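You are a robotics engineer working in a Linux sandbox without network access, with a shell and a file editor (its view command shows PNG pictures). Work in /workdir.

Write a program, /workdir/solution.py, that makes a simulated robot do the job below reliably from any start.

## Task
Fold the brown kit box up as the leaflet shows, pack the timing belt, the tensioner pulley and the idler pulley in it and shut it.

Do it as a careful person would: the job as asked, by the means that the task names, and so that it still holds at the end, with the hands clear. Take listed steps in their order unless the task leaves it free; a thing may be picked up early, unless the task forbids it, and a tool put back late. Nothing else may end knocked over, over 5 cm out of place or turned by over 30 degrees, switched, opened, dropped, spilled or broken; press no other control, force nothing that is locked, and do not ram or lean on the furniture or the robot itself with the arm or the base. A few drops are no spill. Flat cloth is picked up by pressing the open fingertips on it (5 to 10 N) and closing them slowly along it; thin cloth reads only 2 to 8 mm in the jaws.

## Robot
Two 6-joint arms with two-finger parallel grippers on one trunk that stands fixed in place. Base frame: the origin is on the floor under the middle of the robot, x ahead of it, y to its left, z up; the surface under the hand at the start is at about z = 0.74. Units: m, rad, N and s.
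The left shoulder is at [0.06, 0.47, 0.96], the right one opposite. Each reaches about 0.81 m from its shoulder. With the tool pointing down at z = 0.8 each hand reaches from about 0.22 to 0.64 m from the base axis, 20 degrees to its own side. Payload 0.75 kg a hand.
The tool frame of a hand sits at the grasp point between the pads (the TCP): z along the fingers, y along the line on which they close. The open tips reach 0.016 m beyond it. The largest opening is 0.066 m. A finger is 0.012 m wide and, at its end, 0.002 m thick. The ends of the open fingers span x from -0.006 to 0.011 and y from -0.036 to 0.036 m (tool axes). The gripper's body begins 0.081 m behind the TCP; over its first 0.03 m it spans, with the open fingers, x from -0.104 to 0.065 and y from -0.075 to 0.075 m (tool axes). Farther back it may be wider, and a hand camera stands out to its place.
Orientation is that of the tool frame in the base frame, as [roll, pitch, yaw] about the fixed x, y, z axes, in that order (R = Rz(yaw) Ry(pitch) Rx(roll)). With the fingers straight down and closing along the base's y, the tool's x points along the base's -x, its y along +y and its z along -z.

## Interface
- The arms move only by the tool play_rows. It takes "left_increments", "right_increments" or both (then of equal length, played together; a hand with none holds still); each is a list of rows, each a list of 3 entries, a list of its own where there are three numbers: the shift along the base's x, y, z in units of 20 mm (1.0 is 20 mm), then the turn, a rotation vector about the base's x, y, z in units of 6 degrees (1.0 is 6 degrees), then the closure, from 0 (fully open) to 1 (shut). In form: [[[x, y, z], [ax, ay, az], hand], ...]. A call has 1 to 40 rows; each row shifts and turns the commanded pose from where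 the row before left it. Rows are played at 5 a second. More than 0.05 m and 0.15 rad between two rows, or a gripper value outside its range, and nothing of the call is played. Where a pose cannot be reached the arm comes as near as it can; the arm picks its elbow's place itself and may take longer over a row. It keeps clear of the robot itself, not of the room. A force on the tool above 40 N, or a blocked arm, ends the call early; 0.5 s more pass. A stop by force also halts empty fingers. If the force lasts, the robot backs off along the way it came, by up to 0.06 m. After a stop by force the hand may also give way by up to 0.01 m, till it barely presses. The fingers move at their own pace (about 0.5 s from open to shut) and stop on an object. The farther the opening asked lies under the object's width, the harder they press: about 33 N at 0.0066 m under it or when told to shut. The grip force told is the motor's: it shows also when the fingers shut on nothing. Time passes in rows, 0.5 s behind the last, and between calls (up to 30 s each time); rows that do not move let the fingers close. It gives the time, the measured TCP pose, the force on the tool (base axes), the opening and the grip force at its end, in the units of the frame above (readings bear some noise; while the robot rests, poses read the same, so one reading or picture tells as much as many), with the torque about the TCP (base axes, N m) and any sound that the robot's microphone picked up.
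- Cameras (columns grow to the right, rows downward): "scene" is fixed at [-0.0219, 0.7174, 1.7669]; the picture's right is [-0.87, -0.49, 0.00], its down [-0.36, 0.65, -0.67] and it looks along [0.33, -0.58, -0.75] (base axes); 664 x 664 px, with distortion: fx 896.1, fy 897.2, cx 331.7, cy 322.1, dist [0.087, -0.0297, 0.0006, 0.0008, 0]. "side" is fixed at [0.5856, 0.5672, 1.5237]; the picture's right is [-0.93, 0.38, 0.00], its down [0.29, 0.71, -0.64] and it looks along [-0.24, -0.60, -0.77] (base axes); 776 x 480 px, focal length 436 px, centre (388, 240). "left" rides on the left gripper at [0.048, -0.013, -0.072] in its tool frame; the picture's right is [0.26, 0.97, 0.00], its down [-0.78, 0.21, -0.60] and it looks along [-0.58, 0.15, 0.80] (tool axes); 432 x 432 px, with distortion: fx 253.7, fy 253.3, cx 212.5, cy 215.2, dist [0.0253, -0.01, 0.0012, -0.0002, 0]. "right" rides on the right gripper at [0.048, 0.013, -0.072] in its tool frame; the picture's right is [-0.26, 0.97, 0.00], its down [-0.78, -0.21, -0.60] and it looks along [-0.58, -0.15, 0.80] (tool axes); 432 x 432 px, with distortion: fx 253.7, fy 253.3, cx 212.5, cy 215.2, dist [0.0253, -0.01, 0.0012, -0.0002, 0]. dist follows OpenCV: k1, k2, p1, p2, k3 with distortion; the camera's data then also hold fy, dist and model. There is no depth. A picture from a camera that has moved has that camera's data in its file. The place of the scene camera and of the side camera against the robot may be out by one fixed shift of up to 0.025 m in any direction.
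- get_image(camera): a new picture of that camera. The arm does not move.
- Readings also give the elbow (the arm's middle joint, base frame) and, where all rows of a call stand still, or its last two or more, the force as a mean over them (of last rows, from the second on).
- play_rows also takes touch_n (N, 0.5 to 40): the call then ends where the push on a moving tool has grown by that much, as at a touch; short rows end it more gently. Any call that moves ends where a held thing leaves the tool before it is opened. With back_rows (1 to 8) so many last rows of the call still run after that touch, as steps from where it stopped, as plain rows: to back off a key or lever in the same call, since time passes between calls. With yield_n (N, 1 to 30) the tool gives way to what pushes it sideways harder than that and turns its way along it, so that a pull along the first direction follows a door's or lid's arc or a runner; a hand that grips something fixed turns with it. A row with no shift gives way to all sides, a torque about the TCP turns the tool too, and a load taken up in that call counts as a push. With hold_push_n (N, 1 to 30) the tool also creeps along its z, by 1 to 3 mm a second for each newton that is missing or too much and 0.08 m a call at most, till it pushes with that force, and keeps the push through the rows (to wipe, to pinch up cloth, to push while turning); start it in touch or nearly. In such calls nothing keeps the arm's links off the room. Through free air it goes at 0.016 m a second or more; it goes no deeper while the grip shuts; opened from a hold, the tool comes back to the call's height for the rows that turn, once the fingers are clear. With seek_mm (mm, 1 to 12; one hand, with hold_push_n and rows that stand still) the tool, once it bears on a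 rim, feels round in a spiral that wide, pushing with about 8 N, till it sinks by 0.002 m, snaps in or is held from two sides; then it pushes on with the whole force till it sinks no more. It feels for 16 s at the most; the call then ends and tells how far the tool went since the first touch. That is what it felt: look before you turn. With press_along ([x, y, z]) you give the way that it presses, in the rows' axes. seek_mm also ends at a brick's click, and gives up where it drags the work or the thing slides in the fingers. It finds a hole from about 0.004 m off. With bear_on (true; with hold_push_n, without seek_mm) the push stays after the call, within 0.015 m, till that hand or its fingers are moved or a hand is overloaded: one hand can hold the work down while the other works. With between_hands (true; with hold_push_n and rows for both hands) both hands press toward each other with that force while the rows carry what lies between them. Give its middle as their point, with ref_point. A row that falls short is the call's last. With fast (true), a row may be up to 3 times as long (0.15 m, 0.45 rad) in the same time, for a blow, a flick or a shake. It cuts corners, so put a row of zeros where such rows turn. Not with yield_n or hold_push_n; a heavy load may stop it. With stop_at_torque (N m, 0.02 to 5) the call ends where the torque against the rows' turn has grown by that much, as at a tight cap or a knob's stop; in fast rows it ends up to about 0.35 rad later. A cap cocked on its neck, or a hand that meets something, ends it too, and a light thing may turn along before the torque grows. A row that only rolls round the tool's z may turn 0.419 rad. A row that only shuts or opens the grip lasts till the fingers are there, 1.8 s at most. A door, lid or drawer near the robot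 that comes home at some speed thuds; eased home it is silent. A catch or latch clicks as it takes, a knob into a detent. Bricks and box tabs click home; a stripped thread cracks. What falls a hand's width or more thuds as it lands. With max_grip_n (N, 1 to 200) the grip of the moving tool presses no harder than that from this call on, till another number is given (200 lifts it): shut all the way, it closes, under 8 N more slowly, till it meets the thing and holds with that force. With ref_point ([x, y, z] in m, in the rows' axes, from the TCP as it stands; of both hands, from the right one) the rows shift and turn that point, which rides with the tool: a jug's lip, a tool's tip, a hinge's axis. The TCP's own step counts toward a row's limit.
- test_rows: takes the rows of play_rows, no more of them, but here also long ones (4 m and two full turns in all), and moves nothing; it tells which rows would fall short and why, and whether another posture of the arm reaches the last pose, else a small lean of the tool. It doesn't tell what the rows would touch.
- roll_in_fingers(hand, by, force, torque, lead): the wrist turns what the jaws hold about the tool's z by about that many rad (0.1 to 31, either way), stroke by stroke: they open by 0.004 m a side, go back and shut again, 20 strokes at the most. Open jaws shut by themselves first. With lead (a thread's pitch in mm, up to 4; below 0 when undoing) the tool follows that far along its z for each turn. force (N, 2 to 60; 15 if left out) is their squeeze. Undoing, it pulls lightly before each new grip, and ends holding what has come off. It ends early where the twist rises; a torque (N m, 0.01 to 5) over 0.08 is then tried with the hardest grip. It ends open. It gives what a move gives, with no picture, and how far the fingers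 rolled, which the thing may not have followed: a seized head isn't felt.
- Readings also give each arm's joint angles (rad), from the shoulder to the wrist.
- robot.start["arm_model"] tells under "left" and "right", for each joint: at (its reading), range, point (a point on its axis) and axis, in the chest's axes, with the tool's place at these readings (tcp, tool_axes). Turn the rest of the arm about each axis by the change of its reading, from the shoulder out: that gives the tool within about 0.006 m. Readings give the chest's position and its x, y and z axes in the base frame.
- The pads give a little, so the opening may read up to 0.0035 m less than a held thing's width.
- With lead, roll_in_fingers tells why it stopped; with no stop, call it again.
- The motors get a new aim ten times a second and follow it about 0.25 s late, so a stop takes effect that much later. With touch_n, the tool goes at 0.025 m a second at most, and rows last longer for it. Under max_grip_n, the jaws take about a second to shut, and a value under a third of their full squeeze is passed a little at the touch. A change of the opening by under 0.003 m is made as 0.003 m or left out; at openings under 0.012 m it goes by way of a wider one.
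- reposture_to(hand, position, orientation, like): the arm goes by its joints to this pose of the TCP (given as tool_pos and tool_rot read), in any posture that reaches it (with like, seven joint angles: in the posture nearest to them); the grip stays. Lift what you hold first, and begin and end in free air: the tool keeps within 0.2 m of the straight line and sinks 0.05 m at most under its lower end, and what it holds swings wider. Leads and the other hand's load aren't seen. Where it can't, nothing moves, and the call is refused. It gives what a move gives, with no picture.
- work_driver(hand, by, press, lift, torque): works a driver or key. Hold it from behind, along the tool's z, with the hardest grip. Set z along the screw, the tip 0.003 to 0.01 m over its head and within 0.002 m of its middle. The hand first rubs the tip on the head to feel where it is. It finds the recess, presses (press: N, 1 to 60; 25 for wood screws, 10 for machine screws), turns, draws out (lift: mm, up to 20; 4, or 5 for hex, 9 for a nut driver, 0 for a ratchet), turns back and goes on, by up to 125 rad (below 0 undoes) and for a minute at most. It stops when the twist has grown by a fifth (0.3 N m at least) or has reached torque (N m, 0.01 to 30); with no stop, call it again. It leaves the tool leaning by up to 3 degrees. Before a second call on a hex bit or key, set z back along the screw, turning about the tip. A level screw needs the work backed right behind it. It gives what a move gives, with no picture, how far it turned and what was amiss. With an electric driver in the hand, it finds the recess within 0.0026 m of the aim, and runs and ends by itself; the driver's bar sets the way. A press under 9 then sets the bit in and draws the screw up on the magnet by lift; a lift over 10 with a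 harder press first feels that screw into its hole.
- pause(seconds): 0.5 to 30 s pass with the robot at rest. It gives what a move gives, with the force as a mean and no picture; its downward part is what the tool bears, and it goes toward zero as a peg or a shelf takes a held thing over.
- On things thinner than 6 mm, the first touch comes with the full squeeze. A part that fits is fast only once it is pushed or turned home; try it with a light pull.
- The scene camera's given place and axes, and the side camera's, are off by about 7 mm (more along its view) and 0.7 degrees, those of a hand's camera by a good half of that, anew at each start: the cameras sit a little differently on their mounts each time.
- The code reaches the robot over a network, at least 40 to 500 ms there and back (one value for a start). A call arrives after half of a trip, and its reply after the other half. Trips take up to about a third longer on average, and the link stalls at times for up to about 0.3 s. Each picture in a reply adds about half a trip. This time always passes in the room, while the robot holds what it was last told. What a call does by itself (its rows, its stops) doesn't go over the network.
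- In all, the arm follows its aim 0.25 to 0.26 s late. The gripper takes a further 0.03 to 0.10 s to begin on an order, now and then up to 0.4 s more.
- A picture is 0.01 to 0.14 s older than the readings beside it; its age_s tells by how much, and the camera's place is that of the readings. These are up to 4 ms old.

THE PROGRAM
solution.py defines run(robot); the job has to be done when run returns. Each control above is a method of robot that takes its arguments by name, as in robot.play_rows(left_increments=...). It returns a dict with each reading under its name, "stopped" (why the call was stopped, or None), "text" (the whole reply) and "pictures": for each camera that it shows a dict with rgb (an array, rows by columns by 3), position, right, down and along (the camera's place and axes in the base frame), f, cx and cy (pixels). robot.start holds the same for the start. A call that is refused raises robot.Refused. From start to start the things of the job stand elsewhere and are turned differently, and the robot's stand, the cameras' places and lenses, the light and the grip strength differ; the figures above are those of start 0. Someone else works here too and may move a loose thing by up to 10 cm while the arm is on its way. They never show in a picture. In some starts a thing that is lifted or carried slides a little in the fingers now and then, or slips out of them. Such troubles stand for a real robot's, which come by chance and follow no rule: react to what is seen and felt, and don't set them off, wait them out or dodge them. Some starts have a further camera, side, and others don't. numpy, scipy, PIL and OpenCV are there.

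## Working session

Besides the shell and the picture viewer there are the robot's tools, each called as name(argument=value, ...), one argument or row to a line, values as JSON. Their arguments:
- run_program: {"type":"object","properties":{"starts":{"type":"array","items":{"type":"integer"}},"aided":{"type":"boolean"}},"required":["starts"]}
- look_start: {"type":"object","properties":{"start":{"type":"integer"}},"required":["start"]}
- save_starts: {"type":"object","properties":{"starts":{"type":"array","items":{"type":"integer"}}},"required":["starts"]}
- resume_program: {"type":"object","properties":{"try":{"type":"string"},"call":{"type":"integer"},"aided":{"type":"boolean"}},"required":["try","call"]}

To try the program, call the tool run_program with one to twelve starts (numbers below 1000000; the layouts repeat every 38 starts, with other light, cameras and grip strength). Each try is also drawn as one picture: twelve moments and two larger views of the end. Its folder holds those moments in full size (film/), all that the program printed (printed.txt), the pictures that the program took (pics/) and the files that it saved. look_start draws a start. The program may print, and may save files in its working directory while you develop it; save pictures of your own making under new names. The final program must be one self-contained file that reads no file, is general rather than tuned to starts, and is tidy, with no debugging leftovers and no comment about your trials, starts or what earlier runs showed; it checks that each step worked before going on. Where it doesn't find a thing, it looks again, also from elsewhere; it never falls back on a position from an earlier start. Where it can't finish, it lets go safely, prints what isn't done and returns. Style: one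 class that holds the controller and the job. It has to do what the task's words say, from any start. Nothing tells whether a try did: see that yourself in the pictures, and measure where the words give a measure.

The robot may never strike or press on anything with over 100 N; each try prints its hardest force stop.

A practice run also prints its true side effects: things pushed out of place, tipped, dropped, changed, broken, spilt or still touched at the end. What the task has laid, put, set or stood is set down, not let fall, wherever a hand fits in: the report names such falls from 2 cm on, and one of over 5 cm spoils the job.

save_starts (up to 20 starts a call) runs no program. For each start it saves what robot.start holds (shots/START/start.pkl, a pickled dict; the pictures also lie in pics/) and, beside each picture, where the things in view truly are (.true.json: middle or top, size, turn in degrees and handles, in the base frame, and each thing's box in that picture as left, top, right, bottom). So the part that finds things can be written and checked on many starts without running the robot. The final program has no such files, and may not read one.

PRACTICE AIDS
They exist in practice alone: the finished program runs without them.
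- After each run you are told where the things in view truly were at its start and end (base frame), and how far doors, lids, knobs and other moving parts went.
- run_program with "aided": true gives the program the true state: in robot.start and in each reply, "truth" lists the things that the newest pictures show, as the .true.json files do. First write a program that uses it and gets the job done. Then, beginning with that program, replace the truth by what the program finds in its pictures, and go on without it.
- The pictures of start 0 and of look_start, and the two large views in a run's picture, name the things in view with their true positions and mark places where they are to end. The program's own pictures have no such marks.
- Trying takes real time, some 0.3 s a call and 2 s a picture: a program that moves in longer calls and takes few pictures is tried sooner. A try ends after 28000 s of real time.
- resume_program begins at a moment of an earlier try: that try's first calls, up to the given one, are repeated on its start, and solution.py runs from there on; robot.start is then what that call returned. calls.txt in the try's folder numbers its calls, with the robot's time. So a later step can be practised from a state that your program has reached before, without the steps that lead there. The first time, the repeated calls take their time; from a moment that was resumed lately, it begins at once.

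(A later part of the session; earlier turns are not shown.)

run_program(
  starts=[557,558,559,562,563,564,566,568,569,593,390,87],
  aided=true,
)

```text
start 557: the program ran to its end; ended at 1166 s after 553 calls; force stops 0; side effects: none; picture: runs/073_start557/film.png
truly, at the start (base frame, m): brown kit box middle [0.472, -0.011, 0.741], turned 12.0 degrees; timing belt middle [0.543, 0.419, 0.751], turned 147.0 degrees; brown kit box inside top [0.471, -0.01, 0.743], turned 12.0 degrees; tensioner pulley middle [0.418, -0.326, 0.751], turned 89.0 degrees; idler pulley middle [0.653, -0.174, 0.751], turned 88.0 degrees; brown kit box left back ear middle [0.329, 0.075, 0.741], turned to 0.0 degrees (shut 90.0, open 0.0); brown kit box left front ear middle [0.379, -0.152, 0.741], turned to -0.0 degrees (shut 90.0, open 0.0); brown kit box left lid wing middle [0.314, 0.189, 0.741], turned to 0.0 degrees (shut 90.0, open 0.0); brown kit box back wall middle [0.447, 0.102, 0.741], turned to -0.0 degrees (shut 90.0, open 0.0); brown kit box left side middle [0.354, -0.037, 0.741], turned to 0.0 degrees (shut 90.0, open 0.0); brown kit box lid middle [0.423, 0.21, 0.741], turned to 0.0 degrees (shut 90.0, open 0.0); brown kit box wall top middle [0.502, -0.151, 0.741], turned to -0.0 degrees (shut 90.0, open 0.0); brown kit box inner wall middle [0.508, -0.177, 0.741], turned to 0.0 degrees (shut 90.0, open 0.0); brown kit box front wall middle [0.496, -0.124, 0.741], turned to -0.0 degrees (shut 90.0, open 0.0); brown kit box lid flap middle [0.4, 0.313, 0.741], turned to 0.0 degrees (shut 90.0, open 0.0); brown kit box right back ear middle [0.564, 0.127, 0.741], turned to 0.0 degrees (shut 90.0, open 0.0)
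truly, at the end (base frame, m): brown kit box wall top middle [0.392, -0.084, 0.79], turned to 83.0 degrees (shut 90.0, open 0.0); brown kit box front wall middle [0.392, -0.087, 0.766], turned to 89.4 degrees (shut 90.0, open 0.0); brown kit box inner wall middle [0.393, -0.08, 0.767], turned to 96.1 degrees (shut 90.0, open 0.0); brown kit box lid middle [0.396, 0.01, 0.787], turned to 91.9 degrees (shut 90.0, open 0.0); brown kit box left lid wing middle [0.306, 0.011, 0.768], turned to 93.8 degrees (shut 90.0, open 0.0); brown kit box left side middle [0.3, 0.009, 0.766], turned to 90.1 degrees (shut 90.0, open 0.0); brown kit box right lid wing middle [0.488, 0.003, 0.768], turned to 89.4 degrees (shut 90.0, open 0.0); brown kit box right side middle [0.493, 0.0, 0.766], turned to 89.3 degrees (shut 90.0, open 0.0); brown kit box back wall middle [0.4, 0.096, 0.766], turned to 89.8 degrees (shut 90.0, open 0.0)
truly, parts that move: brown kit box left back ear turns from 90 (shut) to 0 (open) degrees: 0 at the start, -75.8 to 149.7 on the way, 89.6 at the end; brown kit box left front ear turns from 90 (shut) to 0 (open) degrees: -0 at the start, -75.9 to 139.7 on the way, 89.6 at the end; brown kit box left lid wing turns from 90 (shut) to 0 (open) degrees: 0 at the start, 0 to 158.4 on the way, 93.8 at the end; brown kit box back wall turns from 90 (shut) to 0 (open) degrees: -0 at the start, -0.4 to 90.5 on the way, 89.8 at the end; brown kit box left side turns from 90 (shut) to 0 (open) degrees: 0 at the start, 0 to 160 on the way, 90.1 at the end; brown kit box lid turns from 90 (shut) to 0 (open) degrees: 0 at the start, -1.1 to 91.9 on the way, 91.9 at the end; brown kit box wall top turns from 90 (shut) to 0 (open) degrees: -0 at the start, -0 to 98.4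 on the way, 83 at the end; brown kit box inner wall turns from 90 (shut) to 0 (open) degrees: 0 at the start, 0 to 109.4 on the way, 96.1 at the end
Trouble on the way to pack the idler pulley: the idler pulley is no longer where it was.
The box is folded, packed and shut.
steps 26

start 558: the program ran to its end; ended at 1190 s after 515 calls; force stops 0; side effects: none; picture: runs/073_start558/film.png
truly, at the start (base frame, m): brown kit box middle [0.443, -0.057, 0.741], turned 10.0 degrees; timing belt middle [0.543, 0.422, 0.751], turned 149.0 degrees; brown kit box inside top [0.443, -0.056, 0.743], turned 10.0 degrees; tensioner pulley middle [0.447, -0.324, 0.751], turned -60.0 degrees; idler pulley middle [0.483, -0.472, 0.751], turned 79.0 degrees; brown kit box inner wall middle [0.473, -0.225, 0.741], turned to 0.0 degrees (shut 90.0, open 0.0); brown kit box wall top middle [0.468, -0.198, 0.741], turned to -0.0 degrees (shut 90.0, open 0.0); brown kit box front wall middle [0.463, -0.171, 0.741], turned to -0.0 degrees (shut 90.0, open 0.0); brown kit box left front ear middle [0.345, -0.194, 0.741], turned to -0.0 degrees (shut 90.0, open 0.0); brown kit box left back ear middle [0.305, 0.035, 0.741], turned to 0.0 degrees (shut 90.0, open 0.0); brown kit box right front ear middle [0.582, -0.152, 0.741], turned to -0.0 degrees (shut 90.0, open 0.0); brown kit box left lid wing middle [0.294, 0.15, 0.741], turned to 0.0 degrees (shut 90.0, open 0.0); brown kit box back wall middle [0.423, 0.057, 0.741], turned to -0.0 degrees (shut 90.0, open 0.0); brown kit box left side middle [0.324, -0.078, 0.741], turned to 0.0 degrees (shut 90.0, open 0.0); brown kit box lid middle [0.404, 0.166, 0.741], turned to 0.0 degrees (shut 90.0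, open 0.0); brown kit box lid flap middle [0.386, 0.27, 0.741], turned to 0.0 degrees (shut 90.0, open 0.0)
truly, at the end (base frame, m): brown kit box wall top middle [0.394, -0.086, 0.79], turned to 80.8 degrees (shut 90.0, open 0.0); brown kit box front wall middle [0.394, -0.089, 0.766], turned to 89.5 degrees (shut 90.0, open 0.0); brown kit box inner wall middle [0.394, -0.082, 0.767], turned to 98.2 degrees (shut 90.0, open 0.0); brown kit box lid flap middle [0.395, -0.079, 0.767], turned to 89.1 degrees (shut 90.0, open 0.0); brown kit box lid middle [0.398, 0.007, 0.788], turned to 91.1 degrees (shut 90.0, open 0.0); brown kit box left lid wing middle [0.307, 0.008, 0.769], turned to 93.3 degrees (shut 90.0, open 0.0); brown kit box left side middle [0.301, 0.006, 0.766], turned to 90.0 degrees (shut 90.0, open 0.0); brown kit box right lid wing middle [0.49, 0.001, 0.769], turned to 88.4 degrees (shut 90.0, open 0.0); brown kit box right side middle [0.494, -0.001, 0.766], turned to 89.2 degrees (shut 90.0, open 0.0); brown kit box back wall middle [0.401, 0.094, 0.766], turned to 90.0 degrees (shut 90.0, open 0.0); box leaflet middle [0.763, 0.021, 0.873], turned -108.0 degrees
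truly, parts that move: brown kit box inner wall turns from 90 (shut) to 0 (open) degrees: 0 at the start, 0 to 109.1 on the way, 98.2 at the end; brown kit box wall top turns from 90 (shut) to 0 (open) degrees: -0 at the start, -0 to 97.8 on the way, 80.8 at the end; brown kit box front wall turns from 90 (shut) to 0 (open) degrees: -0 at the start, -0 to 90.6 on the way, 89.5 at the end; brown kit box left front ear turns from 90 (shut) to 0 (open) degrees: -0 at the start, -77.8 to 140.2 on the way, 89.6 at the end; brown kit box left back ear turns from 90 (shut) to 0 (open) degrees: 0 at the start, -77.7 to 146.6 on the way, 89.6 at the end; brown kit box right front ear turns from 90 (shut) to 0 (open) degrees: -0 at the start, -26.7 to 139.8 on the way, 89.6 at the end; brown kit box left lid wing turns from 90 (shut) to 0 (open) degrees: 0 at the start, 0 to 157.2 on the way, 93.3 at the end; brown kit box back wall turns from 90 (shut) to 0 (open) degrees: -0 at the start, -0.5 to 90.5 on the way, 90 at the end
The box is folded, packed and shut.
steps 26

start 559: the program ran to its end; ended at 1295 s after 528 calls; force stops 0; side effects: none; picture: runs/073_start559/film.png
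truly, at the start (base frame, m): brown kit box middle [0.428, -0.155, 0.741], turned 1.0 degrees; timing belt middle [0.475, 0.335, 0.751], turned 139.0 degrees; brown kit box inside top [0.428, -0.154, 0.743], turned 1.0 degrees; tensioner pulley middle [0.589, -0.552, 0.751], turned 10.0 degrees; idler pulley middle [0.48, -0.472, 0.751], turned 77.0 degrees; brown kit box left back ear middle [0.307, -0.041, 0.741], turned to 0.0 degrees (shut 90.0, open 0.0); brown kit box left lid wing middle [0.315, 0.073, 0.741], turned to 0.0 degrees (shut 90.0, open 0.0); brown kit box back wall middle [0.427, -0.04, 0.741], turned to -0.0 degrees (shut 90.0, open 0.0); brown kit box left side middle [0.308, -0.156, 0.741], turned to 0.0 degrees (shut 90.0, open 0.0); brown kit box lid middle [0.426, 0.071, 0.741], turned to 0.0 degrees (shut 90.0, open 0.0); brown kit box lid flap middle [0.425, 0.177, 0.741], turned to 0.0 degrees (shut 90.0, open 0.0); brown kit box inner wall middle [0.43, -0.325, 0.741], turned to 0.0 degrees (shut 90.0, open 0.0); brown kit box wall top middle [0.43, -0.298, 0.741], turned to -0.0 degrees (shut 90.0, open 0.0); brown kit box right lid wing middle [0.537, 0.075, 0.741], turned to 0.0 degrees (shut 90.0, open 0.0); brown kit box right back ear middle [0.548, -0.039, 0.741], turned to 0.0 degrees (shut 90.0, open 0.0); brown kit box front wall middle [0.429, -0.271, 0.741], turned to -0.0 degrees (shut 90.0, open 0.0)
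truly, at the end (base frame, m): brown kit box wall top middle [0.394, -0.081, 0.79], turned to 81.6 degrees (shut 90.0, open 0.0); brown kit box front wall middle [0.394, -0.084, 0.766], turned to 89.5 degrees (shut 90.0, open 0.0); brown kit box inner wall middle [0.394, -0.077, 0.767], turned to 97.4 degrees (shut 90.0, open 0.0); brown kit box lid middle [0.398, 0.013, 0.787], turned to 91.8 degrees (shut 90.0, open 0.0); brown kit box left lid wing middle [0.307, 0.014, 0.768], turned to 93.8 degrees (shut 90.0, open 0.0); brown kit box left side middle [0.301, 0.012, 0.766], turned to 90.2 degrees (shut 90.0, open 0.0); brown kit box right lid wing middle [0.489, 0.006, 0.768], turned to 92.1 degrees (shut 90.0, open 0.0); brown kit box right side middle [0.494, 0.004, 0.766], turned to 89.3 degrees (shut 90.0, open 0.0); brown kit box back wall middle [0.401, 0.099, 0.766], turned to 89.9 degrees (shut 90.0, open 0.0); box leaflet middle [0.741, -0.056, 0.873], turned -91.0 degrees
truly, parts that move: brown kit box left back ear turns from 90 (shut) to 0 (open) degrees: 0 at the start, -77.4 to 146 on the way, 89.6 at the end; brown kit box left lid wing turns from 90 (shut) to 0 (open) degrees: 0 at the start, 0 to 157.9 on the way, 93.8 at the end; brown kit box back wall turns from 90 (shut) to 0 (open) degrees: -0 at the start, -0.9 to 90.5 on the way, 89.9 at the end; brown kit box left side turns from 90 (shut) to 0 (open) degrees: 0 at the start, 0 to 160.4 on the way, 90.2 at the end; brown kit box lid turns from 90 (shut) to 0 (open) degrees: 0 at the start, -1.1 to 91.8 on the way, 91.8 at the end; brown kit box lid flap turns from 90 (shut) to 0 (open) degrees: 0 at the start, -2 to 111.2 on the way, 88.4 at the end; brown kit box inner wall turns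 from 90 (shut) to 0 (open) degrees: 0 at the start, 0 to 109.4 on the way, 97.4 at the end; brown kit box wall top turns from 90 (shut) to 0 (open) degrees: -0 at the start, -0 to 98.3 on the way, 81.6 at the end
The box is folded, packed and shut.
steps 26

start 562: the program ran to its end; ended at 1325 s after 625 calls; force stops 0; side effects: none; picture: runs/073_start562/film.png
truly, at the start (base frame, m): brown kit box middle [0.436, -0.037, 0.741], turned 17.0 degrees; timing belt middle [0.462, 0.484, 0.751], turned 32.0 degrees; brown kit box inside top [0.436, -0.035, 0.743], turned 17.0 degrees; tensioner pulley middle [0.693, -0.298, 0.751], turned 76.0 degrees; idler pulley middle [0.342, -0.342, 0.751], turned 65.0 degrees; brown kit box inner wall middle [0.487, -0.199, 0.741], turned to 0.0 degrees (shut 90.0, open 0.0); brown kit box wall top middle [0.479, -0.174, 0.741], turned to -0.0 degrees (shut 90.0, open 0.0); brown kit box front wall middle [0.471, -0.147, 0.741], turned to -0.0 degrees (shut 90.0, open 0.0); brown kit box left front ear middle [0.356, -0.185, 0.741], turned to -0.0 degrees (shut 90.0, open 0.0); brown kit box back wall middle [0.402, 0.074, 0.741], turned to -0.0 degrees (shut 90.0, open 0.0); brown kit box left back ear middle [0.287, 0.037, 0.741], turned to 0.0 degrees (shut 90.0, open 0.0); brown kit box right front ear middle [0.586, -0.113, 0.741], turned to -0.0 degrees (shut 90.0, open 0.0); brown kit box lid middle [0.369, 0.179, 0.741], turned to 0.0 degrees (shut 90.0, open 0.0); brown kit box left lid wing middle [0.262, 0.149, 0.741], turned to 0.0 degrees (shut 90.0, open 0.0); brown kit box left side middle [0.321, -0.073, 0.741], turned to 0.0 degrees (shut 90.0, open 0.0); brown kit box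 right back ear middle [0.517, 0.109, 0.741], turned to 0.0 degrees (shut 90.0, open 0.0)
truly, at the end (base frame, m): brown kit box wall top middle [0.394, -0.081, 0.79], turned to 81.5 degrees (shut 90.0, open 0.0); brown kit box front wall middle [0.393, -0.084, 0.766], turned to 89.5 degrees (shut 90.0, open 0.0); brown kit box inner wall middle [0.394, -0.077, 0.767], turned to 97.5 degrees (shut 90.0, open 0.0); brown kit box lid middle [0.398, 0.012, 0.786], turned to 92.0 degrees (shut 90.0, open 0.0); brown kit box left lid wing middle [0.307, 0.014, 0.768], turned to 94.3 degrees (shut 90.0, open 0.0); brown kit box left side middle [0.301, 0.012, 0.766], turned to 90.3 degrees (shut 90.0, open 0.0); brown kit box right lid wing middle [0.489, 0.006, 0.768], turned to 92.6 degrees (shut 90.0, open 0.0); brown kit box right side middle [0.494, 0.003, 0.766], turned to 89.4 degrees (shut 90.0, open 0.0); brown kit box back wall middle [0.402, 0.099, 0.766], turned to 90.0 degrees (shut 90.0, open 0.0); box leaflet middle [0.753, 0.003, 0.873], turned -95.0 degrees
truly, parts that move: brown kit box inner wall turns from 90 (shut) to 0 (open) degrees: 0 at the start, 0 to 108.8 on the way, 97.5 at the end; brown kit box wall top turns from 90 (shut) to 0 (open) degrees: -0 at the start, -0 to 98.2 on the way, 81.5 at the end; brown kit box front wall turns from 90 (shut) to 0 (open) degrees: -0 at the start, -0 to 90.6 on the way, 89.5 at the end; brown kit box left front ear turns from 90 (shut) to 0 (open) degrees: -0 at the start, -78.1 to 140.1 on the way, 89.6 at the end; brown kit box back wall turns from 90 (shut) to 0 (open) degrees: -0 at the start, -0.3 to 90.5 on the way, 90 at the end; brown kit box left back ear turns from 90 (shut) to 0 (open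) degrees: 0 at the start, -78 to 148.3 on the way, 89.6 at the end; brown kit box right front ear turns from 90 (shut) to 0 (open) degrees: -0 at the start, -23.2 to 139.7 on the way, 89.6 at the end; brown kit box lid turns from 90 (shut) to 0 (open) degrees: 0 at the start, -1.1 to 92 on the way, 92 at the end
Trouble on the way to find the blank: the blank has moved.
Trouble on the way to clear the bench: the tensioner pulley is no longer where it was.
The box is folded, packed and shut.
steps 26

start 563: the program ran to its end; ended at 1177 s after 507 calls; force stops 0; side effects: none; picture: runs/073_start563/film.png
truly, at the start (base frame, m): brown kit box middle [0.454, -0.068, 0.741], turned -6.0 degrees; timing belt middle [0.425, 0.416, 0.751], turned 10.0 degrees; brown kit box inside top [0.454, -0.066, 0.743], turned -6.0 degrees; tensioner pulley middle [0.566, -0.381, 0.751], turned -123.0 degrees; idler pulley middle [0.348, -0.396, 0.751], turned -105.0 degrees; brown kit box inner wall middle [0.435, -0.237, 0.741], turned to 0.0 degrees (shut 90.0, open 0.0); brown kit box wall top middle [0.438, -0.21, 0.741], turned to -0.0 degrees (shut 90.0, open 0.0); brown kit box front wall middle [0.441, -0.183, 0.741], turned to -0.0 degrees (shut 90.0, open 0.0); brown kit box left front ear middle [0.321, -0.171, 0.741], turned to -0.0 degrees (shut 90.0, open 0.0); brown kit box right front ear middle [0.561, -0.198, 0.741], turned to -0.0 degrees (shut 90.0, open 0.0); brown kit box left back ear middle [0.347, 0.06, 0.741], turned to 0.0 degrees (shut 90.0, open 0.0); brown kit box left side middle [0.334, -0.055, 0.741], turned to 0.0 degrees (shut 90.0, open 0.0); brown kit box right side middle [0.574, -0.081, 0.741], turned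 to 0.0 degrees (shut 90.0, open 0.0); brown kit box left lid wing middle [0.37, 0.172, 0.741], turned to 0.0 degrees (shut 90.0, open 0.0); brown kit box back wall middle [0.467, 0.047, 0.741], turned to -0.0 degrees (shut 90.0, open 0.0); brown kit box lid middle [0.479, 0.157, 0.741], turned to 0.0 degrees (shut 90.0, open 0.0)
truly, at the end (base frame, m): brown kit box wall top middle [0.392, -0.083, 0.79], turned to 81.5 degrees (shut 90.0, open 0.0); brown kit box front wall middle [0.392, -0.086, 0.766], turned to 89.5 degrees (shut 90.0, open 0.0); brown kit box inner wall middle [0.392, -0.079, 0.767], turned to 97.5 degrees (shut 90.0, open 0.0); brown kit box lid middle [0.396, 0.011, 0.787], turned to 91.8 degrees (shut 90.0, open 0.0); brown kit box left lid wing middle [0.305, 0.012, 0.768], turned to 93.0 degrees (shut 90.0, open 0.0); brown kit box left side middle [0.3, 0.01, 0.766], turned to 89.9 degrees (shut 90.0, open 0.0); brown kit box right lid wing middle [0.489, 0.004, 0.768], turned to 88.5 degrees (shut 90.0, open 0.0); brown kit box right side middle [0.493, 0.002, 0.766], turned to 89.3 degrees (shut 90.0, open 0.0); brown kit box back wall middle [0.4, 0.097, 0.766], turned to 89.8 degrees (shut 90.0, open 0.0); box leaflet middle [0.72, -0.011, 0.873], turned -96.0 degrees
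truly, parts that move: brown kit box inner wall turns from 90 (shut) to 0 (open) degrees: 0 at the start, 0 to 109.3 on the way, 97.5 at the end; brown kit box wall top turns from 90 (shut) to 0 (open) degrees: -0 at the start, -0 to 97.2 on the way, 81.5 at the end; brown kit box front wall turns from 90 (shut) to 0 (open) degrees: -0 at the start, -0 to 90.5 on the way, 89.5 at the end; brown kit box left front ear turns from 90 (shut) to 0 (open) degrees: -0 at the start, -77.2 to 139.9 on the way, 89.6 at the end; brown kit box right front ear turns from 90 (shut) to 0 (open) degrees: -0 at the start, -24.3 to 139.9 on the way, 89.6 at the end; brown kit box left back ear turns from 90 (shut) to 0 (open) degrees: 0 at the start, -77.1 to 144.8 on the way, 89.6 at the end; brown kit box left side turns from 90 (shut) to 0 (open) degrees: 0 at the start, 0 to 160.4 on the way, 89.9 at the end; brown kit box right side turns from 90 (shut) to 0 (open) degrees: 0 at the start, 0 to 139.4 on the way, 89.3 at the end
The box is folded, packed and shut.
steps 26

start 564: the program ran to its end; ended at 1292 s after 587 calls; force stops 0; side effects: none; picture: runs/073_start564/film.png
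truly, at the start (base frame, m): brown kit box middle [0.432, -0.096, 0.741], turned 4.0 degrees; timing belt middle [0.392, 0.415, 0.751], turned 135.0 degrees; brown kit box inside top [0.432, -0.094, 0.743], turned 4.0 degrees; tensioner pulley middle [0.693, -0.211, 0.751], turned -9.0 degrees; idler pulley middle [0.418, -0.334, 0.751], turned -78.0 degrees; brown kit box lid middle [0.418, 0.13, 0.741], turned to 0.0 degrees (shut 90.0, open 0.0); brown kit box left lid wing middle [0.307, 0.126, 0.741], turned to 0.0 degrees (shut 90.0, open 0.0); brown kit box lid flap middle [0.411, 0.235, 0.741], turned to 0.0 degrees (shut 90.0, open 0.0); brown kit box back wall middle [0.425, 0.019, 0.741], turned to -0.0 degrees (shut 90.0, open 0.0); brown kit box right lid wing middle [0.528, 0.14, 0.741], turned to 0.0 degrees (shut 90.0, open 0.0); brown kit box left back ear middle [0.304, 0.011, 0.741], turned to 0.0 degrees (shut 90.0, open 0.0); brown kit box right back ear middle [0.545, 0.026, 0.741], turned to 0.0 degrees (shut 90.0, open 0.0); brown kit box left side middle [0.311, -0.104, 0.741], turned to 0.0 degrees (shut 90.0, open 0.0); brown kit box left front ear middle [0.319, -0.221, 0.741], turned to -0.0 degrees (shut 90.0, open 0.0); brown kit box front wall middle [0.439, -0.212, 0.741], turned to -0.0 degrees (shut 90.0, open 0.0); brown kit box right side middle [0.552, -0.089, 0.741], turned to 0.0 degrees (shut 90.0, open 0.0)
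truly, at the end (base frame, m): brown kit box wall top middle [0.384, -0.091, 0.79], turned to 81.1 degrees (shut 90.0, open 0.0); brown kit box front wall middle [0.384, -0.095, 0.766], turned to 89.5 degrees (shut 90.0, open 0.0); brown kit box inner wall middle [0.384, -0.088, 0.767], turned to 98.0 degrees (shut 90.0, open 0.0); brown kit box lid middle [0.389, 0.002, 0.787], turned to 92.0 degrees (shut 90.0, open 0.0); brown kit box left lid wing middle [0.298, 0.005, 0.768], turned to 92.7 degrees (shut 90.0, open 0.0); brown kit box left side middle [0.293, 0.002, 0.766], turned to 90.4 degrees (shut 90.0, open 0.0); brown kit box right lid wing middle [0.481, -0.005, 0.768], turned to 91.3 degrees (shut 90.0, open 0.0); brown kit box right side middle [0.486, -0.008, 0.766], turned to 89.3 degrees (shut 90.0, open 0.0); brown kit box back wall middle [0.394, 0.089, 0.766], turned to 89.6 degrees (shut 90.0, open 0.0); box leaflet middle [0.742, 0.123, 0.873], turned -97.0 degrees
truly, parts that move: brown kit box lid turns from 90 (shut) to 0 (open) degrees: 0 at the start, -1.1 to 92 on the way, 92 at the end; brown kit box left lid wing turns from 90 (shut) to 0 (open) degrees: 0 at the start, 0 to 156.8 on the way, 92.7 at the end; brown kit box lid flap turns from 90 (shut) to 0 (open) degrees: 0 at the start, -1.1 to 111.7 on the way, 88.1 at the end; brown kit box back wall turns from 90 (shut) to 0 (open) degrees: -0 at the start, -0.7 to 90.6 on the way, 89.6 at the end; brown kit box right lid wing turns from 90 (shut) to 0 (open) degrees: 0 at the start, 0 to 153.9 on the way, 91.3 at the end; brown kit box left back ear turns from 90 (shut) to 0 (open) degrees: 0 at the start, -77.5 to 146.1 on the way, 89.6 at the end; brown kit box right back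 ear turns from 90 (shut) to 0 (open) degrees: 0 at the start, -12.8 to 155.4 on the way, 89.5 at the end; brown kit box left side turns from 90 (shut) to 0 (open) degrees: 0 at the start, 0 to 160.5 on the way, 90.4 at the end
Trouble on the way to clear the bench: the tensioner pulley is no longer where it was.
Trouble on the way to clear the bench: the tensioner pulley is no longer where it was.
The box is folded, packed and shut.
steps 26

start 566: the program ran to its end; ended at 1326 s after 559 calls; force stops 0; side effects: none; picture: runs/073_start566/film.png
truly, at the start (base frame, m): brown kit box middle [0.424, -0.199, 0.741], turned 12.0 degrees; timing belt middle [0.448, 0.366, 0.751], turned 127.0 degrees; brown kit box inside top [0.423, -0.198, 0.743], turned 12.0 degrees; tensioner pulley middle [0.529, -0.491, 0.751], turned 116.0 degrees; idler pulley middle [0.432, -0.442, 0.751], turned -100.0 degrees; brown kit box left lid wing middle [0.266, 0.001, 0.741], turned to 0.0 degrees (shut 90.0, open 0.0); brown kit box left back ear middle [0.281, -0.112, 0.741], turned to 0.0 degrees (shut 90.0, open 0.0); brown kit box lid middle [0.375, 0.022, 0.741], turned to 0.0 degrees (shut 90.0, open 0.0); brown kit box left front ear middle [0.331, -0.34, 0.741], turned to -0.0 degrees (shut 90.0, open 0.0); brown kit box back wall middle [0.399, -0.086, 0.741], turned to -0.0 degrees (shut 90.0, open 0.0); brown kit box wall top middle [0.455, -0.339, 0.741], turned to -0.0 degrees (shut 90.0, open 0.0); brown kit box inner wall middle [0.46, -0.365, 0.741], turned to 0.0 degrees (shut 90.0, open 0.0); brown kit box lid flap middle [0.353, 0.125, 0.741], turned to 0.0 degrees (shut 90.0, open 0.0); brown kit box front wall middle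 [0.449, -0.312, 0.741], turned to -0.0 degrees (shut 90.0, open 0.0); brown kit box left side middle [0.306, -0.225, 0.741], turned to 0.0 degrees (shut 90.0, open 0.0); brown kit box right lid wing middle [0.483, 0.049, 0.741], turned to 0.0 degrees (shut 90.0, open 0.0)
truly, at the end (base frame, m): brown kit box wall top middle [0.392, -0.088, 0.79], turned to 82.3 degrees (shut 90.0, open 0.0); brown kit box front wall middle [0.392, -0.091, 0.766], turned to 89.5 degrees (shut 90.0, open 0.0); brown kit box inner wall middle [0.392, -0.084, 0.767], turned to 96.8 degrees (shut 90.0, open 0.0); brown kit box lid middle [0.394, 0.006, 0.787], turned to 92.2 degrees (shut 90.0, open 0.0); brown kit box left lid wing middle [0.303, 0.005, 0.768], turned to 92.8 degrees (shut 90.0, open 0.0); brown kit box left side middle [0.298, 0.002, 0.766], turned to 90.5 degrees (shut 90.0, open 0.0); brown kit box right lid wing middle [0.486, 0.001, 0.768], turned to 89.9 degrees (shut 90.0, open 0.0); brown kit box right side middle [0.491, -0.002, 0.766], turned to 89.4 degrees (shut 90.0, open 0.0); brown kit box back wall middle [0.396, 0.092, 0.766], turned to 89.5 degrees (shut 90.0, open 0.0); box leaflet middle [0.758, 0.036, 0.873], turned -78.0 degrees
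truly, parts that move: brown kit box left lid wing turns from 90 (shut) to 0 (open) degrees: 0 at the start, -0.4 to 156.4 on the way, 92.8 at the end; brown kit box left back ear turns from 90 (shut) to 0 (open) degrees: 0 at the start, -78.8 to 147.4 on the way, 89.6 at the end; brown kit box lid turns from 90 (shut) to 0 (open) degrees: 0 at the start, -1.2 to 92.2 on the way, 92.2 at the end; brown kit box left front ear turns from 90 (shut) to 0 (open) degrees: -0 at the start, -78.9 to 139.9 on the way, 89.6 at the end; brown kit box back wall turns from 90 (shut) to 0 (open) degrees: -0 at the start, -0.6 to 90.5 on the way, 89.5 at the end; brown kit box wall top turns from 90 (shut) to 0 (open) degrees: -0 at the start, -0 to 98.3 on the way, 82.3 at the end; brown kit box inner wall turns from 90 (shut) to 0 (open) degrees: 0 at the start, 0 to 109.2 on the way, 96.8 at the end; brown kit box lid flap turns from 90 (shut) to 0 (open) degrees: 0 at the start, -4 to 111.5 on the way, 88 at the end
The box is folded, packed and shut.
steps 26

start 568: the program ran to its end; ended at 1272 s after 550 calls; force stops 0; side effects: none; picture: runs/073_start568/film.png
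truly, at the start (base frame, m): brown kit box middle [0.442, -0.122, 0.741], turned -8.0 degrees; timing belt middle [0.431, 0.331, 0.751], turned 157.0 degrees; brown kit box inside top [0.442, -0.12, 0.743], turned -8.0 degrees; tensioner pulley middle [0.429, -0.473, 0.751], turned -104.0 degrees; idler pulley middle [0.274, -0.435, 0.751], turned 135.0 degrees; brown kit box left back ear middle [0.337, 0.009, 0.741], turned to 0.0 degrees (shut 90.0, open 0.0); brown kit box left lid wing middle [0.362, 0.121, 0.741], turned to 0.0 degrees (shut 90.0, open 0.0); brown kit box back wall middle [0.457, -0.007, 0.741], turned to -0.0 degrees (shut 90.0, open 0.0); brown kit box inner wall middle [0.419, -0.29, 0.741], turned to 0.0 degrees (shut 90.0, open 0.0); brown kit box left side middle [0.322, -0.106, 0.741], turned to 0.0 degrees (shut 90.0, open 0.0); brown kit box wall top middle [0.423, -0.263, 0.741], turned to -0.0 degrees (shut 90.0, open 0.0); brown kit box lid middle [0.472, 0.103, 0.741], turned to 0.0 degrees (shut 90.0, open 0.0); brown kit box front wall middle [0.426, -0.236, 0.741], turned to -0.0 degrees (shut 90.0, open 0.0); brown kit box left front ear middle [0.307, -0.222, 0.741], turned to -0.0 degrees (shut 90.0, open 0.0); brown kit box right front ear middle [0.545, -0.254, 0.741], turned to -0.0 degrees (shut 90.0, open 0.0); brown kit box lid flap middle [0.486, 0.208, 0.741], turned to 0.0 degrees (shut 90.0, open 0.0)
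truly, at the end (base frame, m): brown kit box wall top middle [0.398, -0.079, 0.79], turned to 80.9 degrees (shut 90.0, open 0.0); brown kit box front wall middle [0.398, -0.083, 0.766], turned to 89.5 degrees (shut 90.0, open 0.0); brown kit box inner wall middle [0.398, -0.075, 0.767], turned to 98.2 degrees (shut 90.0, open 0.0); brown kit box lid middle [0.401, 0.014, 0.787], turned to 91.6 degrees (shut 90.0, open 0.0); brown kit box left lid wing middle [0.31, 0.015, 0.768], turned to 90.7 degrees (shut 90.0, open 0.0); brown kit box left side middle [0.305, 0.013, 0.766], turned to 90.1 degrees (shut 90.0, open 0.0); brown kit box right lid wing middle [0.493, 0.008, 0.768], turned to 90.1 degrees (shut 90.0, open 0.0); brown kit box right side middle [0.498, 0.006, 0.766], turned to 89.3 degrees (shut 90.0, open 0.0); brown kit box back wall middle [0.404, 0.101, 0.766], turned to 90.0 degrees (shut 90.0, open 0.0); box leaflet middle [0.749, -0.082, 0.873], turned -82.0 degrees
truly, parts that move: brown kit box left back ear turns from 90 (shut) to 0 (open) degrees: 0 at the start, -74.1 to 148.6 on the way, 89.6 at the end; brown kit box left lid wing turns from 90 (shut) to 0 (open) degrees: 0 at the start, 0 to 152.4 on the way, 90.7 at the end; brown kit box back wall turns from 90 (shut) to 0 (open) degrees: -0 at the start, -0.7 to 90.5 on the way, 90 at the end; brown kit box inner wall turns from 90 (shut) to 0 (open) degrees: 0 at the start, 0 to 109.1 on the way, 98.2 at the end; brown kit box left side turns from 90 (shut) to 0 (open) degrees: 0 at the start, 0 to 159.4 on the way, 90.1 at the end; brown kit box wall top turns from 90 (shut) to 0 (open) degrees: -0 at the start, -0 to 98.2 on the way, 80.9 at the end; brown kit box lid turns from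 90 (shut) to 0 (open) degrees: 0 at the start, -1.1 to 91.6 on the way, 91.6 at the end; brown kit box front wall turns from 90 (shut) to 0 (open) degrees: -0 at the start, -0 to 90.5 on the way, 89.5 at the end
Trouble on the way to pack the tensioner pulley: the tensioner pulley is no longer where it was.
The box is folded, packed and shut.
steps 26

start 569: the program ran to its end; ended at 1253 s after 562 calls; force stops 0; side effects: none; picture: runs/073_start569/film.png
truly, at the start (base frame, m): brown kit box middle [0.444, 0.036, 0.741], turned -9.0 degrees; timing belt middle [0.348, 0.41, 0.751], turned -119.0 degrees; brown kit box inside top [0.445, 0.037, 0.743], turned -9.0 degrees; tensioner pulley middle [0.687, -0.267, 0.751], turned -111.0 degrees; idler pulley middle [0.514, -0.337, 0.751], turned 130.0 degrees; brown kit box left side middle [0.325, 0.055, 0.741], turned to 0.0 degrees (shut 90.0, open 0.0); brown kit box left back ear middle [0.344, 0.169, 0.741], turned to 0.0 degrees (shut 90.0, open 0.0); brown kit box left front ear middle [0.306, -0.061, 0.741], turned to -0.0 degrees (shut 90.0, open 0.0); brown kit box inner wall middle [0.417, -0.132, 0.741], turned to 0.0 degrees (shut 90.0, open 0.0); brown kit box wall top middle [0.421, -0.106, 0.741], turned to -0.0 degrees (shut 90.0, open 0.0); brown kit box back wall middle [0.463, 0.15, 0.741], turned to -0.0 degrees (shut 90.0, open 0.0); brown kit box front wall middle [0.426, -0.079, 0.741], turned to -0.0 degrees (shut 90.0, open 0.0); brown kit box left lid wing middle [0.372, 0.28, 0.741], turned to 0.0 degrees (shut 90.0, open 0.0); brown kit box lid middle [0.481, 0.259, 0.741], turned to 0.0 degrees (shut 90.0, open 0.0); brown kit box right front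 ear middle [0.544, -0.1, 0.741], turned to -0.0 degrees (shut 90.0, open 0.0); brown kit box right side middle [0.563, 0.016, 0.741], turned to 0.0 degrees (shut 90.0, open 0.0)
truly, at the end (base frame, m): brown kit box wall top middle [0.397, -0.085, 0.79], turned to 82.4 degrees (shut 90.0, open 0.0); brown kit box front wall middle [0.397, -0.089, 0.766], turned to 89.5 degrees (shut 90.0, open 0.0); brown kit box inner wall middle [0.397, -0.081, 0.767], turned to 96.7 degrees (shut 90.0, open 0.0); brown kit box lid flap middle [0.397, -0.078, 0.765], turned to 87.4 degrees (shut 90.0, open 0.0); brown kit box lid middle [0.401, 0.009, 0.787], turned to 92.6 degrees (shut 90.0, open 0.0); brown kit box left lid wing middle [0.31, 0.01, 0.768], turned to 94.4 degrees (shut 90.0, open 0.0); brown kit box left side middle [0.304, 0.007, 0.766], turned to 90.2 degrees (shut 90.0, open 0.0); brown kit box right lid wing middle [0.492, 0.003, 0.768], turned to 93.0 degrees (shut 90.0, open 0.0); brown kit box right side middle [0.497, -0.001, 0.766], turned to 89.4 degrees (shut 90.0, open 0.0); brown kit box back wall middle [0.404, 0.095, 0.766], turned to 89.1 degrees (shut 90.0, open 0.0)
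truly, parts that move: brown kit box left side turns from 90 (shut) to 0 (open) degrees: 0 at the start, 0 to 155 on the way, 90.2 at the end; brown kit box left back ear turns from 90 (shut) to 0 (open) degrees: 0 at the start, -52.5 to 146.4 on the way, 89.5 at the end; brown kit box left front ear turns from 90 (shut) to 0 (open) degrees: -0 at the start, -60.2 to 139.7 on the way, 89.6 at the end; brown kit box inner wall turns from 90 (shut) to 0 (open) degrees: 0 at the start, 0 to 109.2 on the way, 96.7 at the end; brown kit box wall top turns from 90 (shut) to 0 (open) degrees: -0 at the start, -0 to 98.3 on the way, 82.4 at the end; brown kit box back wall turns from 90 (shut) to 0 (open) degrees: -0 at the start, -0.3 to 90.6 on the way, 89.1 at the end; brown kit box front wall turns from 90 (shut) to 0 (open) degrees: -0 at the start, -0.1 to 90.5 on the way, 89.5 at the end; brown kit box left lid wing turns from 90 (shut) to 0 (open) degrees: 0 at the start, 0 to 160.4 on the way, 94.4 at the end
The box is folded, packed and shut.
steps 26

start 593: the program ran to its end; ended at 1369 s after 662 calls; force stops 0; side effects: none; picture: runs/073_start593/film.png
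truly, at the start (base frame, m): brown kit box middle [0.462, -0.088, 0.741], turned 5.0 degrees; timing belt middle [0.468, 0.366, 0.751], turned -163.0 degrees; brown kit box inside top [0.462, -0.086, 0.743], turned 5.0 degrees; tensioner pulley middle [0.52, -0.33, 0.751], turned -45.0 degrees; idler pulley middle [0.64, -0.288, 0.751], turned -43.0 degrees; brown kit box left lid wing middle [0.333, 0.132, 0.741], turned to 0.0 degrees (shut 90.0, open 0.0); brown kit box left back ear middle [0.333, 0.017, 0.741], turned to 0.0 degrees (shut 90.0, open 0.0); brown kit box lid middle [0.444, 0.138, 0.741], turned to 0.0 degrees (shut 90.0, open 0.0); brown kit box back wall middle [0.453, 0.028, 0.741], turned to -0.0 degrees (shut 90.0, open 0.0); brown kit box left side middle [0.342, -0.098, 0.741], turned to 0.0 degrees (shut 90.0, open 0.0); brown kit box left front ear middle [0.352, -0.215, 0.741], turned to -0.0 degrees (shut 90.0, open 0.0); brown kit box lid flap middle [0.435, 0.244, 0.741], turned to 0.0 degrees (shut 90.0, open 0.0); brown kit box front wall middle [0.472, -0.203, 0.741], turned to -0.0 degrees (shut 90.0, open 0.0); brown kit box wall top middle [0.474, -0.23, 0.741], turned to -0.0 degrees (shut 90.0, open 0.0); brown kit box right lid wing middle [0.554, 0.15, 0.741], turned to 0.0 degrees (shut 90.0, open 0.0); brown kit box inner wall middle [0.476, -0.257, 0.741], turned to 0.0 degrees (shut 90.0, open 0.0)
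truly, at the end (base frame, m): brown kit box middle [0.392, 0.004, 0.741], turned -3.0 degrees; timing belt middle [0.468, 0.366, 0.751], turned -163.0 degrees; brown kit box inside top [0.392, 0.006, 0.743], turned -3.0 degrees; tensioner pulley middle [0.505, -0.418, 0.751], turned -62.0 degrees; idler pulley middle [0.408, -0.416, 0.751], turned -10.0 degrees; brown kit box lid flap middle [0.404, 0.251, 0.91], turned to 63.8 degrees (shut 90.0, open 0.0); brown kit box left lid wing middle [0.308, 0.189, 0.847], turned to 88.8 degrees (shut 90.0, open 0.0); brown kit box lid middle [0.401, 0.196, 0.831], turned to 6.9 degrees (shut 90.0, open 0.0); brown kit box right lid wing middle [0.494, 0.181, 0.847], turned to 85.3 degrees (shut 90.0, open 0.0); glaze bottle middle [0.355, 0.81, 0.795], turned -90.0 degrees; compound bottle middle [0.425, 0.805, 0.79], turned -90.0 degrees; polish bottle middle [0.495, 0.815, 0.795], turned -90.0 degrees; brown kit box back wall middle [0.397, 0.115, 0.756], turned to 37.3 degrees (shut 90.0, open 0.0); brown kit box wall top middle [0.388, -0.084, 0.79], turned to 82.2 degrees (shut 90.0, open 0.0); brown kit box left back ear middle [0.327, 0.097, 0.765], turned to 86.8 degrees (shut 90.0, open 0.0); brown kit box front wall middle [0.388, -0.088, 0.766], turned to 89.4 degrees (shut 90.0, open 0.0)
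truly, parts that move: brown kit box left lid wing turns from 90 (shut) to 0 (open) degrees: 0 at the start, -0.3 to 155.8 on the way, 88.8 at the end; brown kit box left back ear turns from 90 (shut) to 0 (open) degrees: 0 at the start, -52.6 to 148.4 on the way, 86.8 at the end; brown kit box lid turns from 90 (shut) to 0 (open) degrees: 0 at the start, -1.1 to 20 on the way, 6.9 at the end; brown kit box back wall turns from 90 (shut) to 0 (open) degrees: -0 at the start, -0.9 to 42.2 on the way, 37.3 at the end; brown kit box left side turns from 90 (shut) to 0 (open) degrees: 0 at the start, 0 to 155.3 on the way, 90.4 at the end; brown kit box left front ear turns from 90 (shut) to 0 (open) degrees: -0 at the start, -61.5 to 140.4 on the way, 89.6 at the end; brown kit box lid flap turns from 90 (shut) to 0 (open) degrees: 0 at the start, -2.7 to 111.6 on the way, 63.8 at the end; brown kit box front wall turns from 90 (shut) to 0 (open) degrees: -0 at the start, -0.2 to 90.6 on the way, 89.4 at the end
Trouble on the way to pack the timing belt: the timing belt is no longer where it was.
Trouble on the way to pack the timing belt: the timing belt is no longer where it was.
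Trouble on the way to pack the timing belt: the timing belt is no longer where it was.
Trouble on the way to pack the timing belt: the timing belt is no longer where it was.
Trouble on the way to pack the timing belt: the timing belt is no longer where it was.
Trouble on the way to pack the timing belt: the timing belt is no longer where it was.
Trouble on the way to pack the timing belt: the timing belt is no longer where it was.
Trouble on the way to pack the timing belt: the timing belt is no longer where it was.
Trouble on the way to pack the timing belt: the timing belt is no longer where it was.
Trouble on the way to pack the timing belt: the timing belt is no longer where it was.
Trouble on the way to pack the timing belt: the timing belt is no longer where it was.
Trouble on the way to pack the timing belt: the timing belt is no longer where it was.
Gave up: could not pack the timing belt. Not done: packing the parts; shutting the lid.
steps 23

start 390: the program ran to its end; ended at 1187 s after 562 calls; force stops 0; side effects: none; picture: runs/073_start390/film.png
truly, at the start (base frame, m): brown kit box middle [0.416, -0.051, 0.741], turned 30.0 degrees; timing belt middle [0.364, 0.335, 0.751], turned -174.0 degrees; brown kit box inside top [0.415, -0.05, 0.743], turned 30.0 degrees; tensioner pulley middle [0.491, -0.366, 0.751], turned -6.0 degrees; idler pulley middle [0.583, -0.363, 0.751], turned 50.0 degrees; brown kit box left front ear middle [0.371, -0.213, 0.741], turned to -0.0 degrees (shut 90.0, open 0.0); brown kit box inner wall middle [0.501, -0.199, 0.741], turned to 0.0 degrees (shut 90.0, open 0.0); brown kit box wall top middle [0.488, -0.175, 0.741], turned to -0.0 degrees (shut 90.0, open 0.0); brown kit box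 back wall middle [0.358, 0.049, 0.741], turned to -0.0 degrees (shut 90.0, open 0.0); brown kit box front wall middle [0.474, -0.152, 0.741], turned to -0.0 degrees (shut 90.0, open 0.0); brown kit box lid middle [0.303, 0.144, 0.741], turned to -0.0 degrees (shut 90.0, open 0.0); brown kit box left back ear middle [0.254, -0.012, 0.741], turned to 0.0 degrees (shut 90.0, open 0.0); brown kit box right back ear middle [0.463, 0.109, 0.741], turned to 0.0 degrees (shut 90.0, open 0.0); brown kit box left side middle [0.312, -0.112, 0.741], turned to 0.0 degrees (shut 90.0, open 0.0); brown kit box left lid wing middle [0.205, 0.092, 0.741], turned to 0.0 degrees (shut 90.0, open 0.0); brown kit box right lid wing middle [0.397, 0.203, 0.741], turned to 0.0 degrees (shut 90.0, open 0.0)
truly, at the end (base frame, m): brown kit box wall top middle [0.398, -0.084, 0.79], turned to 82.3 degrees (shut 90.0, open 0.0); brown kit box front wall middle [0.398, -0.088, 0.766], turned to 89.5 degrees (shut 90.0, open 0.0); brown kit box inner wall middle [0.398, -0.08, 0.767], turned to 96.8 degrees (shut 90.0, open 0.0); brown kit box lid middle [0.402, 0.009, 0.787], turned to 91.7 degrees (shut 90.0, open 0.0); brown kit box left lid wing middle [0.311, 0.01, 0.768], turned to 94.7 degrees (shut 90.0, open 0.0); brown kit box left side middle [0.305, 0.008, 0.766], turned to 90.1 degrees (shut 90.0, open 0.0); brown kit box right lid wing middle [0.493, 0.003, 0.768], turned to 90.1 degrees (shut 90.0, open 0.0); brown kit box right side middle [0.498, 0.0, 0.766], turned to 89.3 degrees (shut 90.0, open 0.0); brown kit box back wall middle [0.405, 0.096, 0.766], turned to 90.0 degrees (shut 90.0, open 0.0); box leaflet middle [0.746, 0.016, 0.873], turned -89.0 degrees
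truly, parts that move: brown kit box left front ear turns from 90 (shut) to 0 (open) degrees: -0 at the start, -77.4 to 140.6 on the way, 89.6 at the end; brown kit box inner wall turns from 90 (shut) to 0 (open) degrees: 0 at the start, 0 to 109 on the way, 96.8 at the end; brown kit box wall top turns from 90 (shut) to 0 (open) degrees: -0 at the start, -0 to 98.3 on the way, 82.3 at the end; brown kit box back wall turns from 90 (shut) to 0 (open) degrees: -0 at the start, -0.6 to 90.5 on the way, 90 at the end; brown kit box front wall turns from 90 (shut) to 0 (open) degrees: -0 at the start, -0 to 90.6 on the way, 89.5 at the end; brown kit box lid turns from 90 (shut) to 0 (open) degrees: -0 at the start, -1.1 to 91.7 on the way, 91.7 at the end; brown kit box left back ear turns from 90 (shut) to 0 (open) degrees: 0 at the start, -77.3 to 144.5 on the way, 89.6 at the end; brown kit box right back ear turns from 90 (shut) to 0 (open) degrees: 0 at the start, -15.6 to 152.4 on the way, 89.6 at the end
The box is folded, packed and shut.
steps 26

start 87: the program ran to its end; ended at 1301 s after 584 calls; force stops 0; side effects: none; picture: runs/073_start87/film.png
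truly, at the start (base frame, m): brown kit box middle [0.482, -0.074, 0.741], turned 17.0 degrees; timing belt middle [0.527, 0.468, 0.751], turned 132.0 degrees; brown kit box inside top [0.481, -0.072, 0.743], turned 17.0 degrees; tensioner pulley middle [0.627, -0.381, 0.751], turned -148.0 degrees; idler pulley middle [0.557, -0.278, 0.751], turned -7.0 degrees; brown kit box left lid wing middle [0.308, 0.113, 0.741], turned to 0.0 degrees (shut 90.0, open 0.0); brown kit box left back ear middle [0.332, 0.001, 0.741], turned to 0.0 degrees (shut 90.0, open 0.0); brown kit box left side middle [0.366, -0.109, 0.741], turned to 0.0 degrees (shut 90.0, open 0.0); brown kit box lid middle [0.415, 0.142, 0.741], turned to 0.0 degrees (shut 90.0, open 0.0); brown kit box back wall middle [0.447, 0.037, 0.741], turned to -0.0 degrees (shut 90.0, open 0.0); brown kit box left front ear middle [0.401, -0.222, 0.741], turned to -0.0 degrees (shut 90.0, open 0.0); brown kit box lid flap middle [0.384, 0.244, 0.741], turned to 0.0 degrees (shut 90.0, open 0.0); brown kit box right lid wing middle [0.52, 0.178, 0.741], turned to 0.0 degrees (shut 90.0, open 0.0); brown kit box front wall middle [0.516, -0.184, 0.741], turned to -0.0 degrees (shut 90.0, open 0.0); brown kit box right back ear middle [0.563, 0.072, 0.741], turned to 0.0 degrees (shut 90.0, open 0.0); brown kit box wall top middle [0.524, -0.211, 0.741], turned to -0.0 degrees (shut 90.0, open 0.0)
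truly, at the end (base frame, m): brown kit box middle [0.4, 0.004, 0.741], turned -2.0 degrees; brown kit box wall top middle [0.397, -0.084, 0.79], turned to 83.1 degrees (shut 90.0, open 0.0); brown kit box front wall middle [0.397, -0.088, 0.766], turned to 89.4 degrees (shut 90.0, open 0.0); brown kit box inner wall middle [0.398, -0.08, 0.767], turned to 96.0 degrees (shut 90.0, open 0.0); brown kit box left front ear middle [0.33, -0.082, 0.766], turned to 89.6 degrees (shut 90.0, open 0.0); brown kit box lid middle [0.4, 0.009, 0.787], turned to 91.6 degrees (shut 90.0, open 0.0); brown kit box left lid wing middle [0.31, 0.009, 0.768], turned to 94.0 degrees (shut 90.0, open 0.0); brown kit box left side middle [0.303, 0.007, 0.766], turned to 89.3 degrees (shut 90.0, open 0.0); brown kit box right lid wing middle [0.493, 0.004, 0.768], turned to 88.6 degrees (shut 90.0, open 0.0); brown kit box right side middle [0.497, 0.001, 0.766], turned to 90.0 degrees (shut 90.0, open 0.0); brown kit box back wall middle [0.403, 0.096, 0.766], turned to 90.0 degrees (shut 90.0, open 0.0)
truly, parts that move: brown kit box left lid wing turns from 90 (shut) to 0 (open) degrees: 0 at the start, -0.5 to 158.5 on the way, 94 at the end; brown kit box left back ear turns from 90 (shut) to 0 (open) degrees: 0 at the start, -76.5 to 141.6 on the way, 89.6 at the end; brown kit box left side turns from 90 (shut) to 0 (open) degrees: 0 at the start, 0 to 160.2 on the way, 89.3 at the end; brown kit box lid turns from 90 (shut) to 0 (open) degrees: 0 at the start, -1.1 to 91.6 on the way, 91.6 at the end; brown kit box back wall turns from 90 (shut) to 0 (open) degrees: -0 at the start, -0.5 to 90.5 on the way, 90 at the end; brown kit box left front ear turns from 90 (shut) to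 0 (open) degrees: -0 at the start, -76.5 to 141 on the way, 89.6 at the end; brown kit box lid flap turns from 90 (shut) to 0 (open) degrees: 0 at the start, -5 to 112.4 on the way, 88.7 at the end; brown kit box right lid wing turns from 90 (shut) to 0 (open) degrees: 0 at the start, 0 to 149.4 on the way, 88.6 at the end
The box is folded, packed and shut.
steps 26
```

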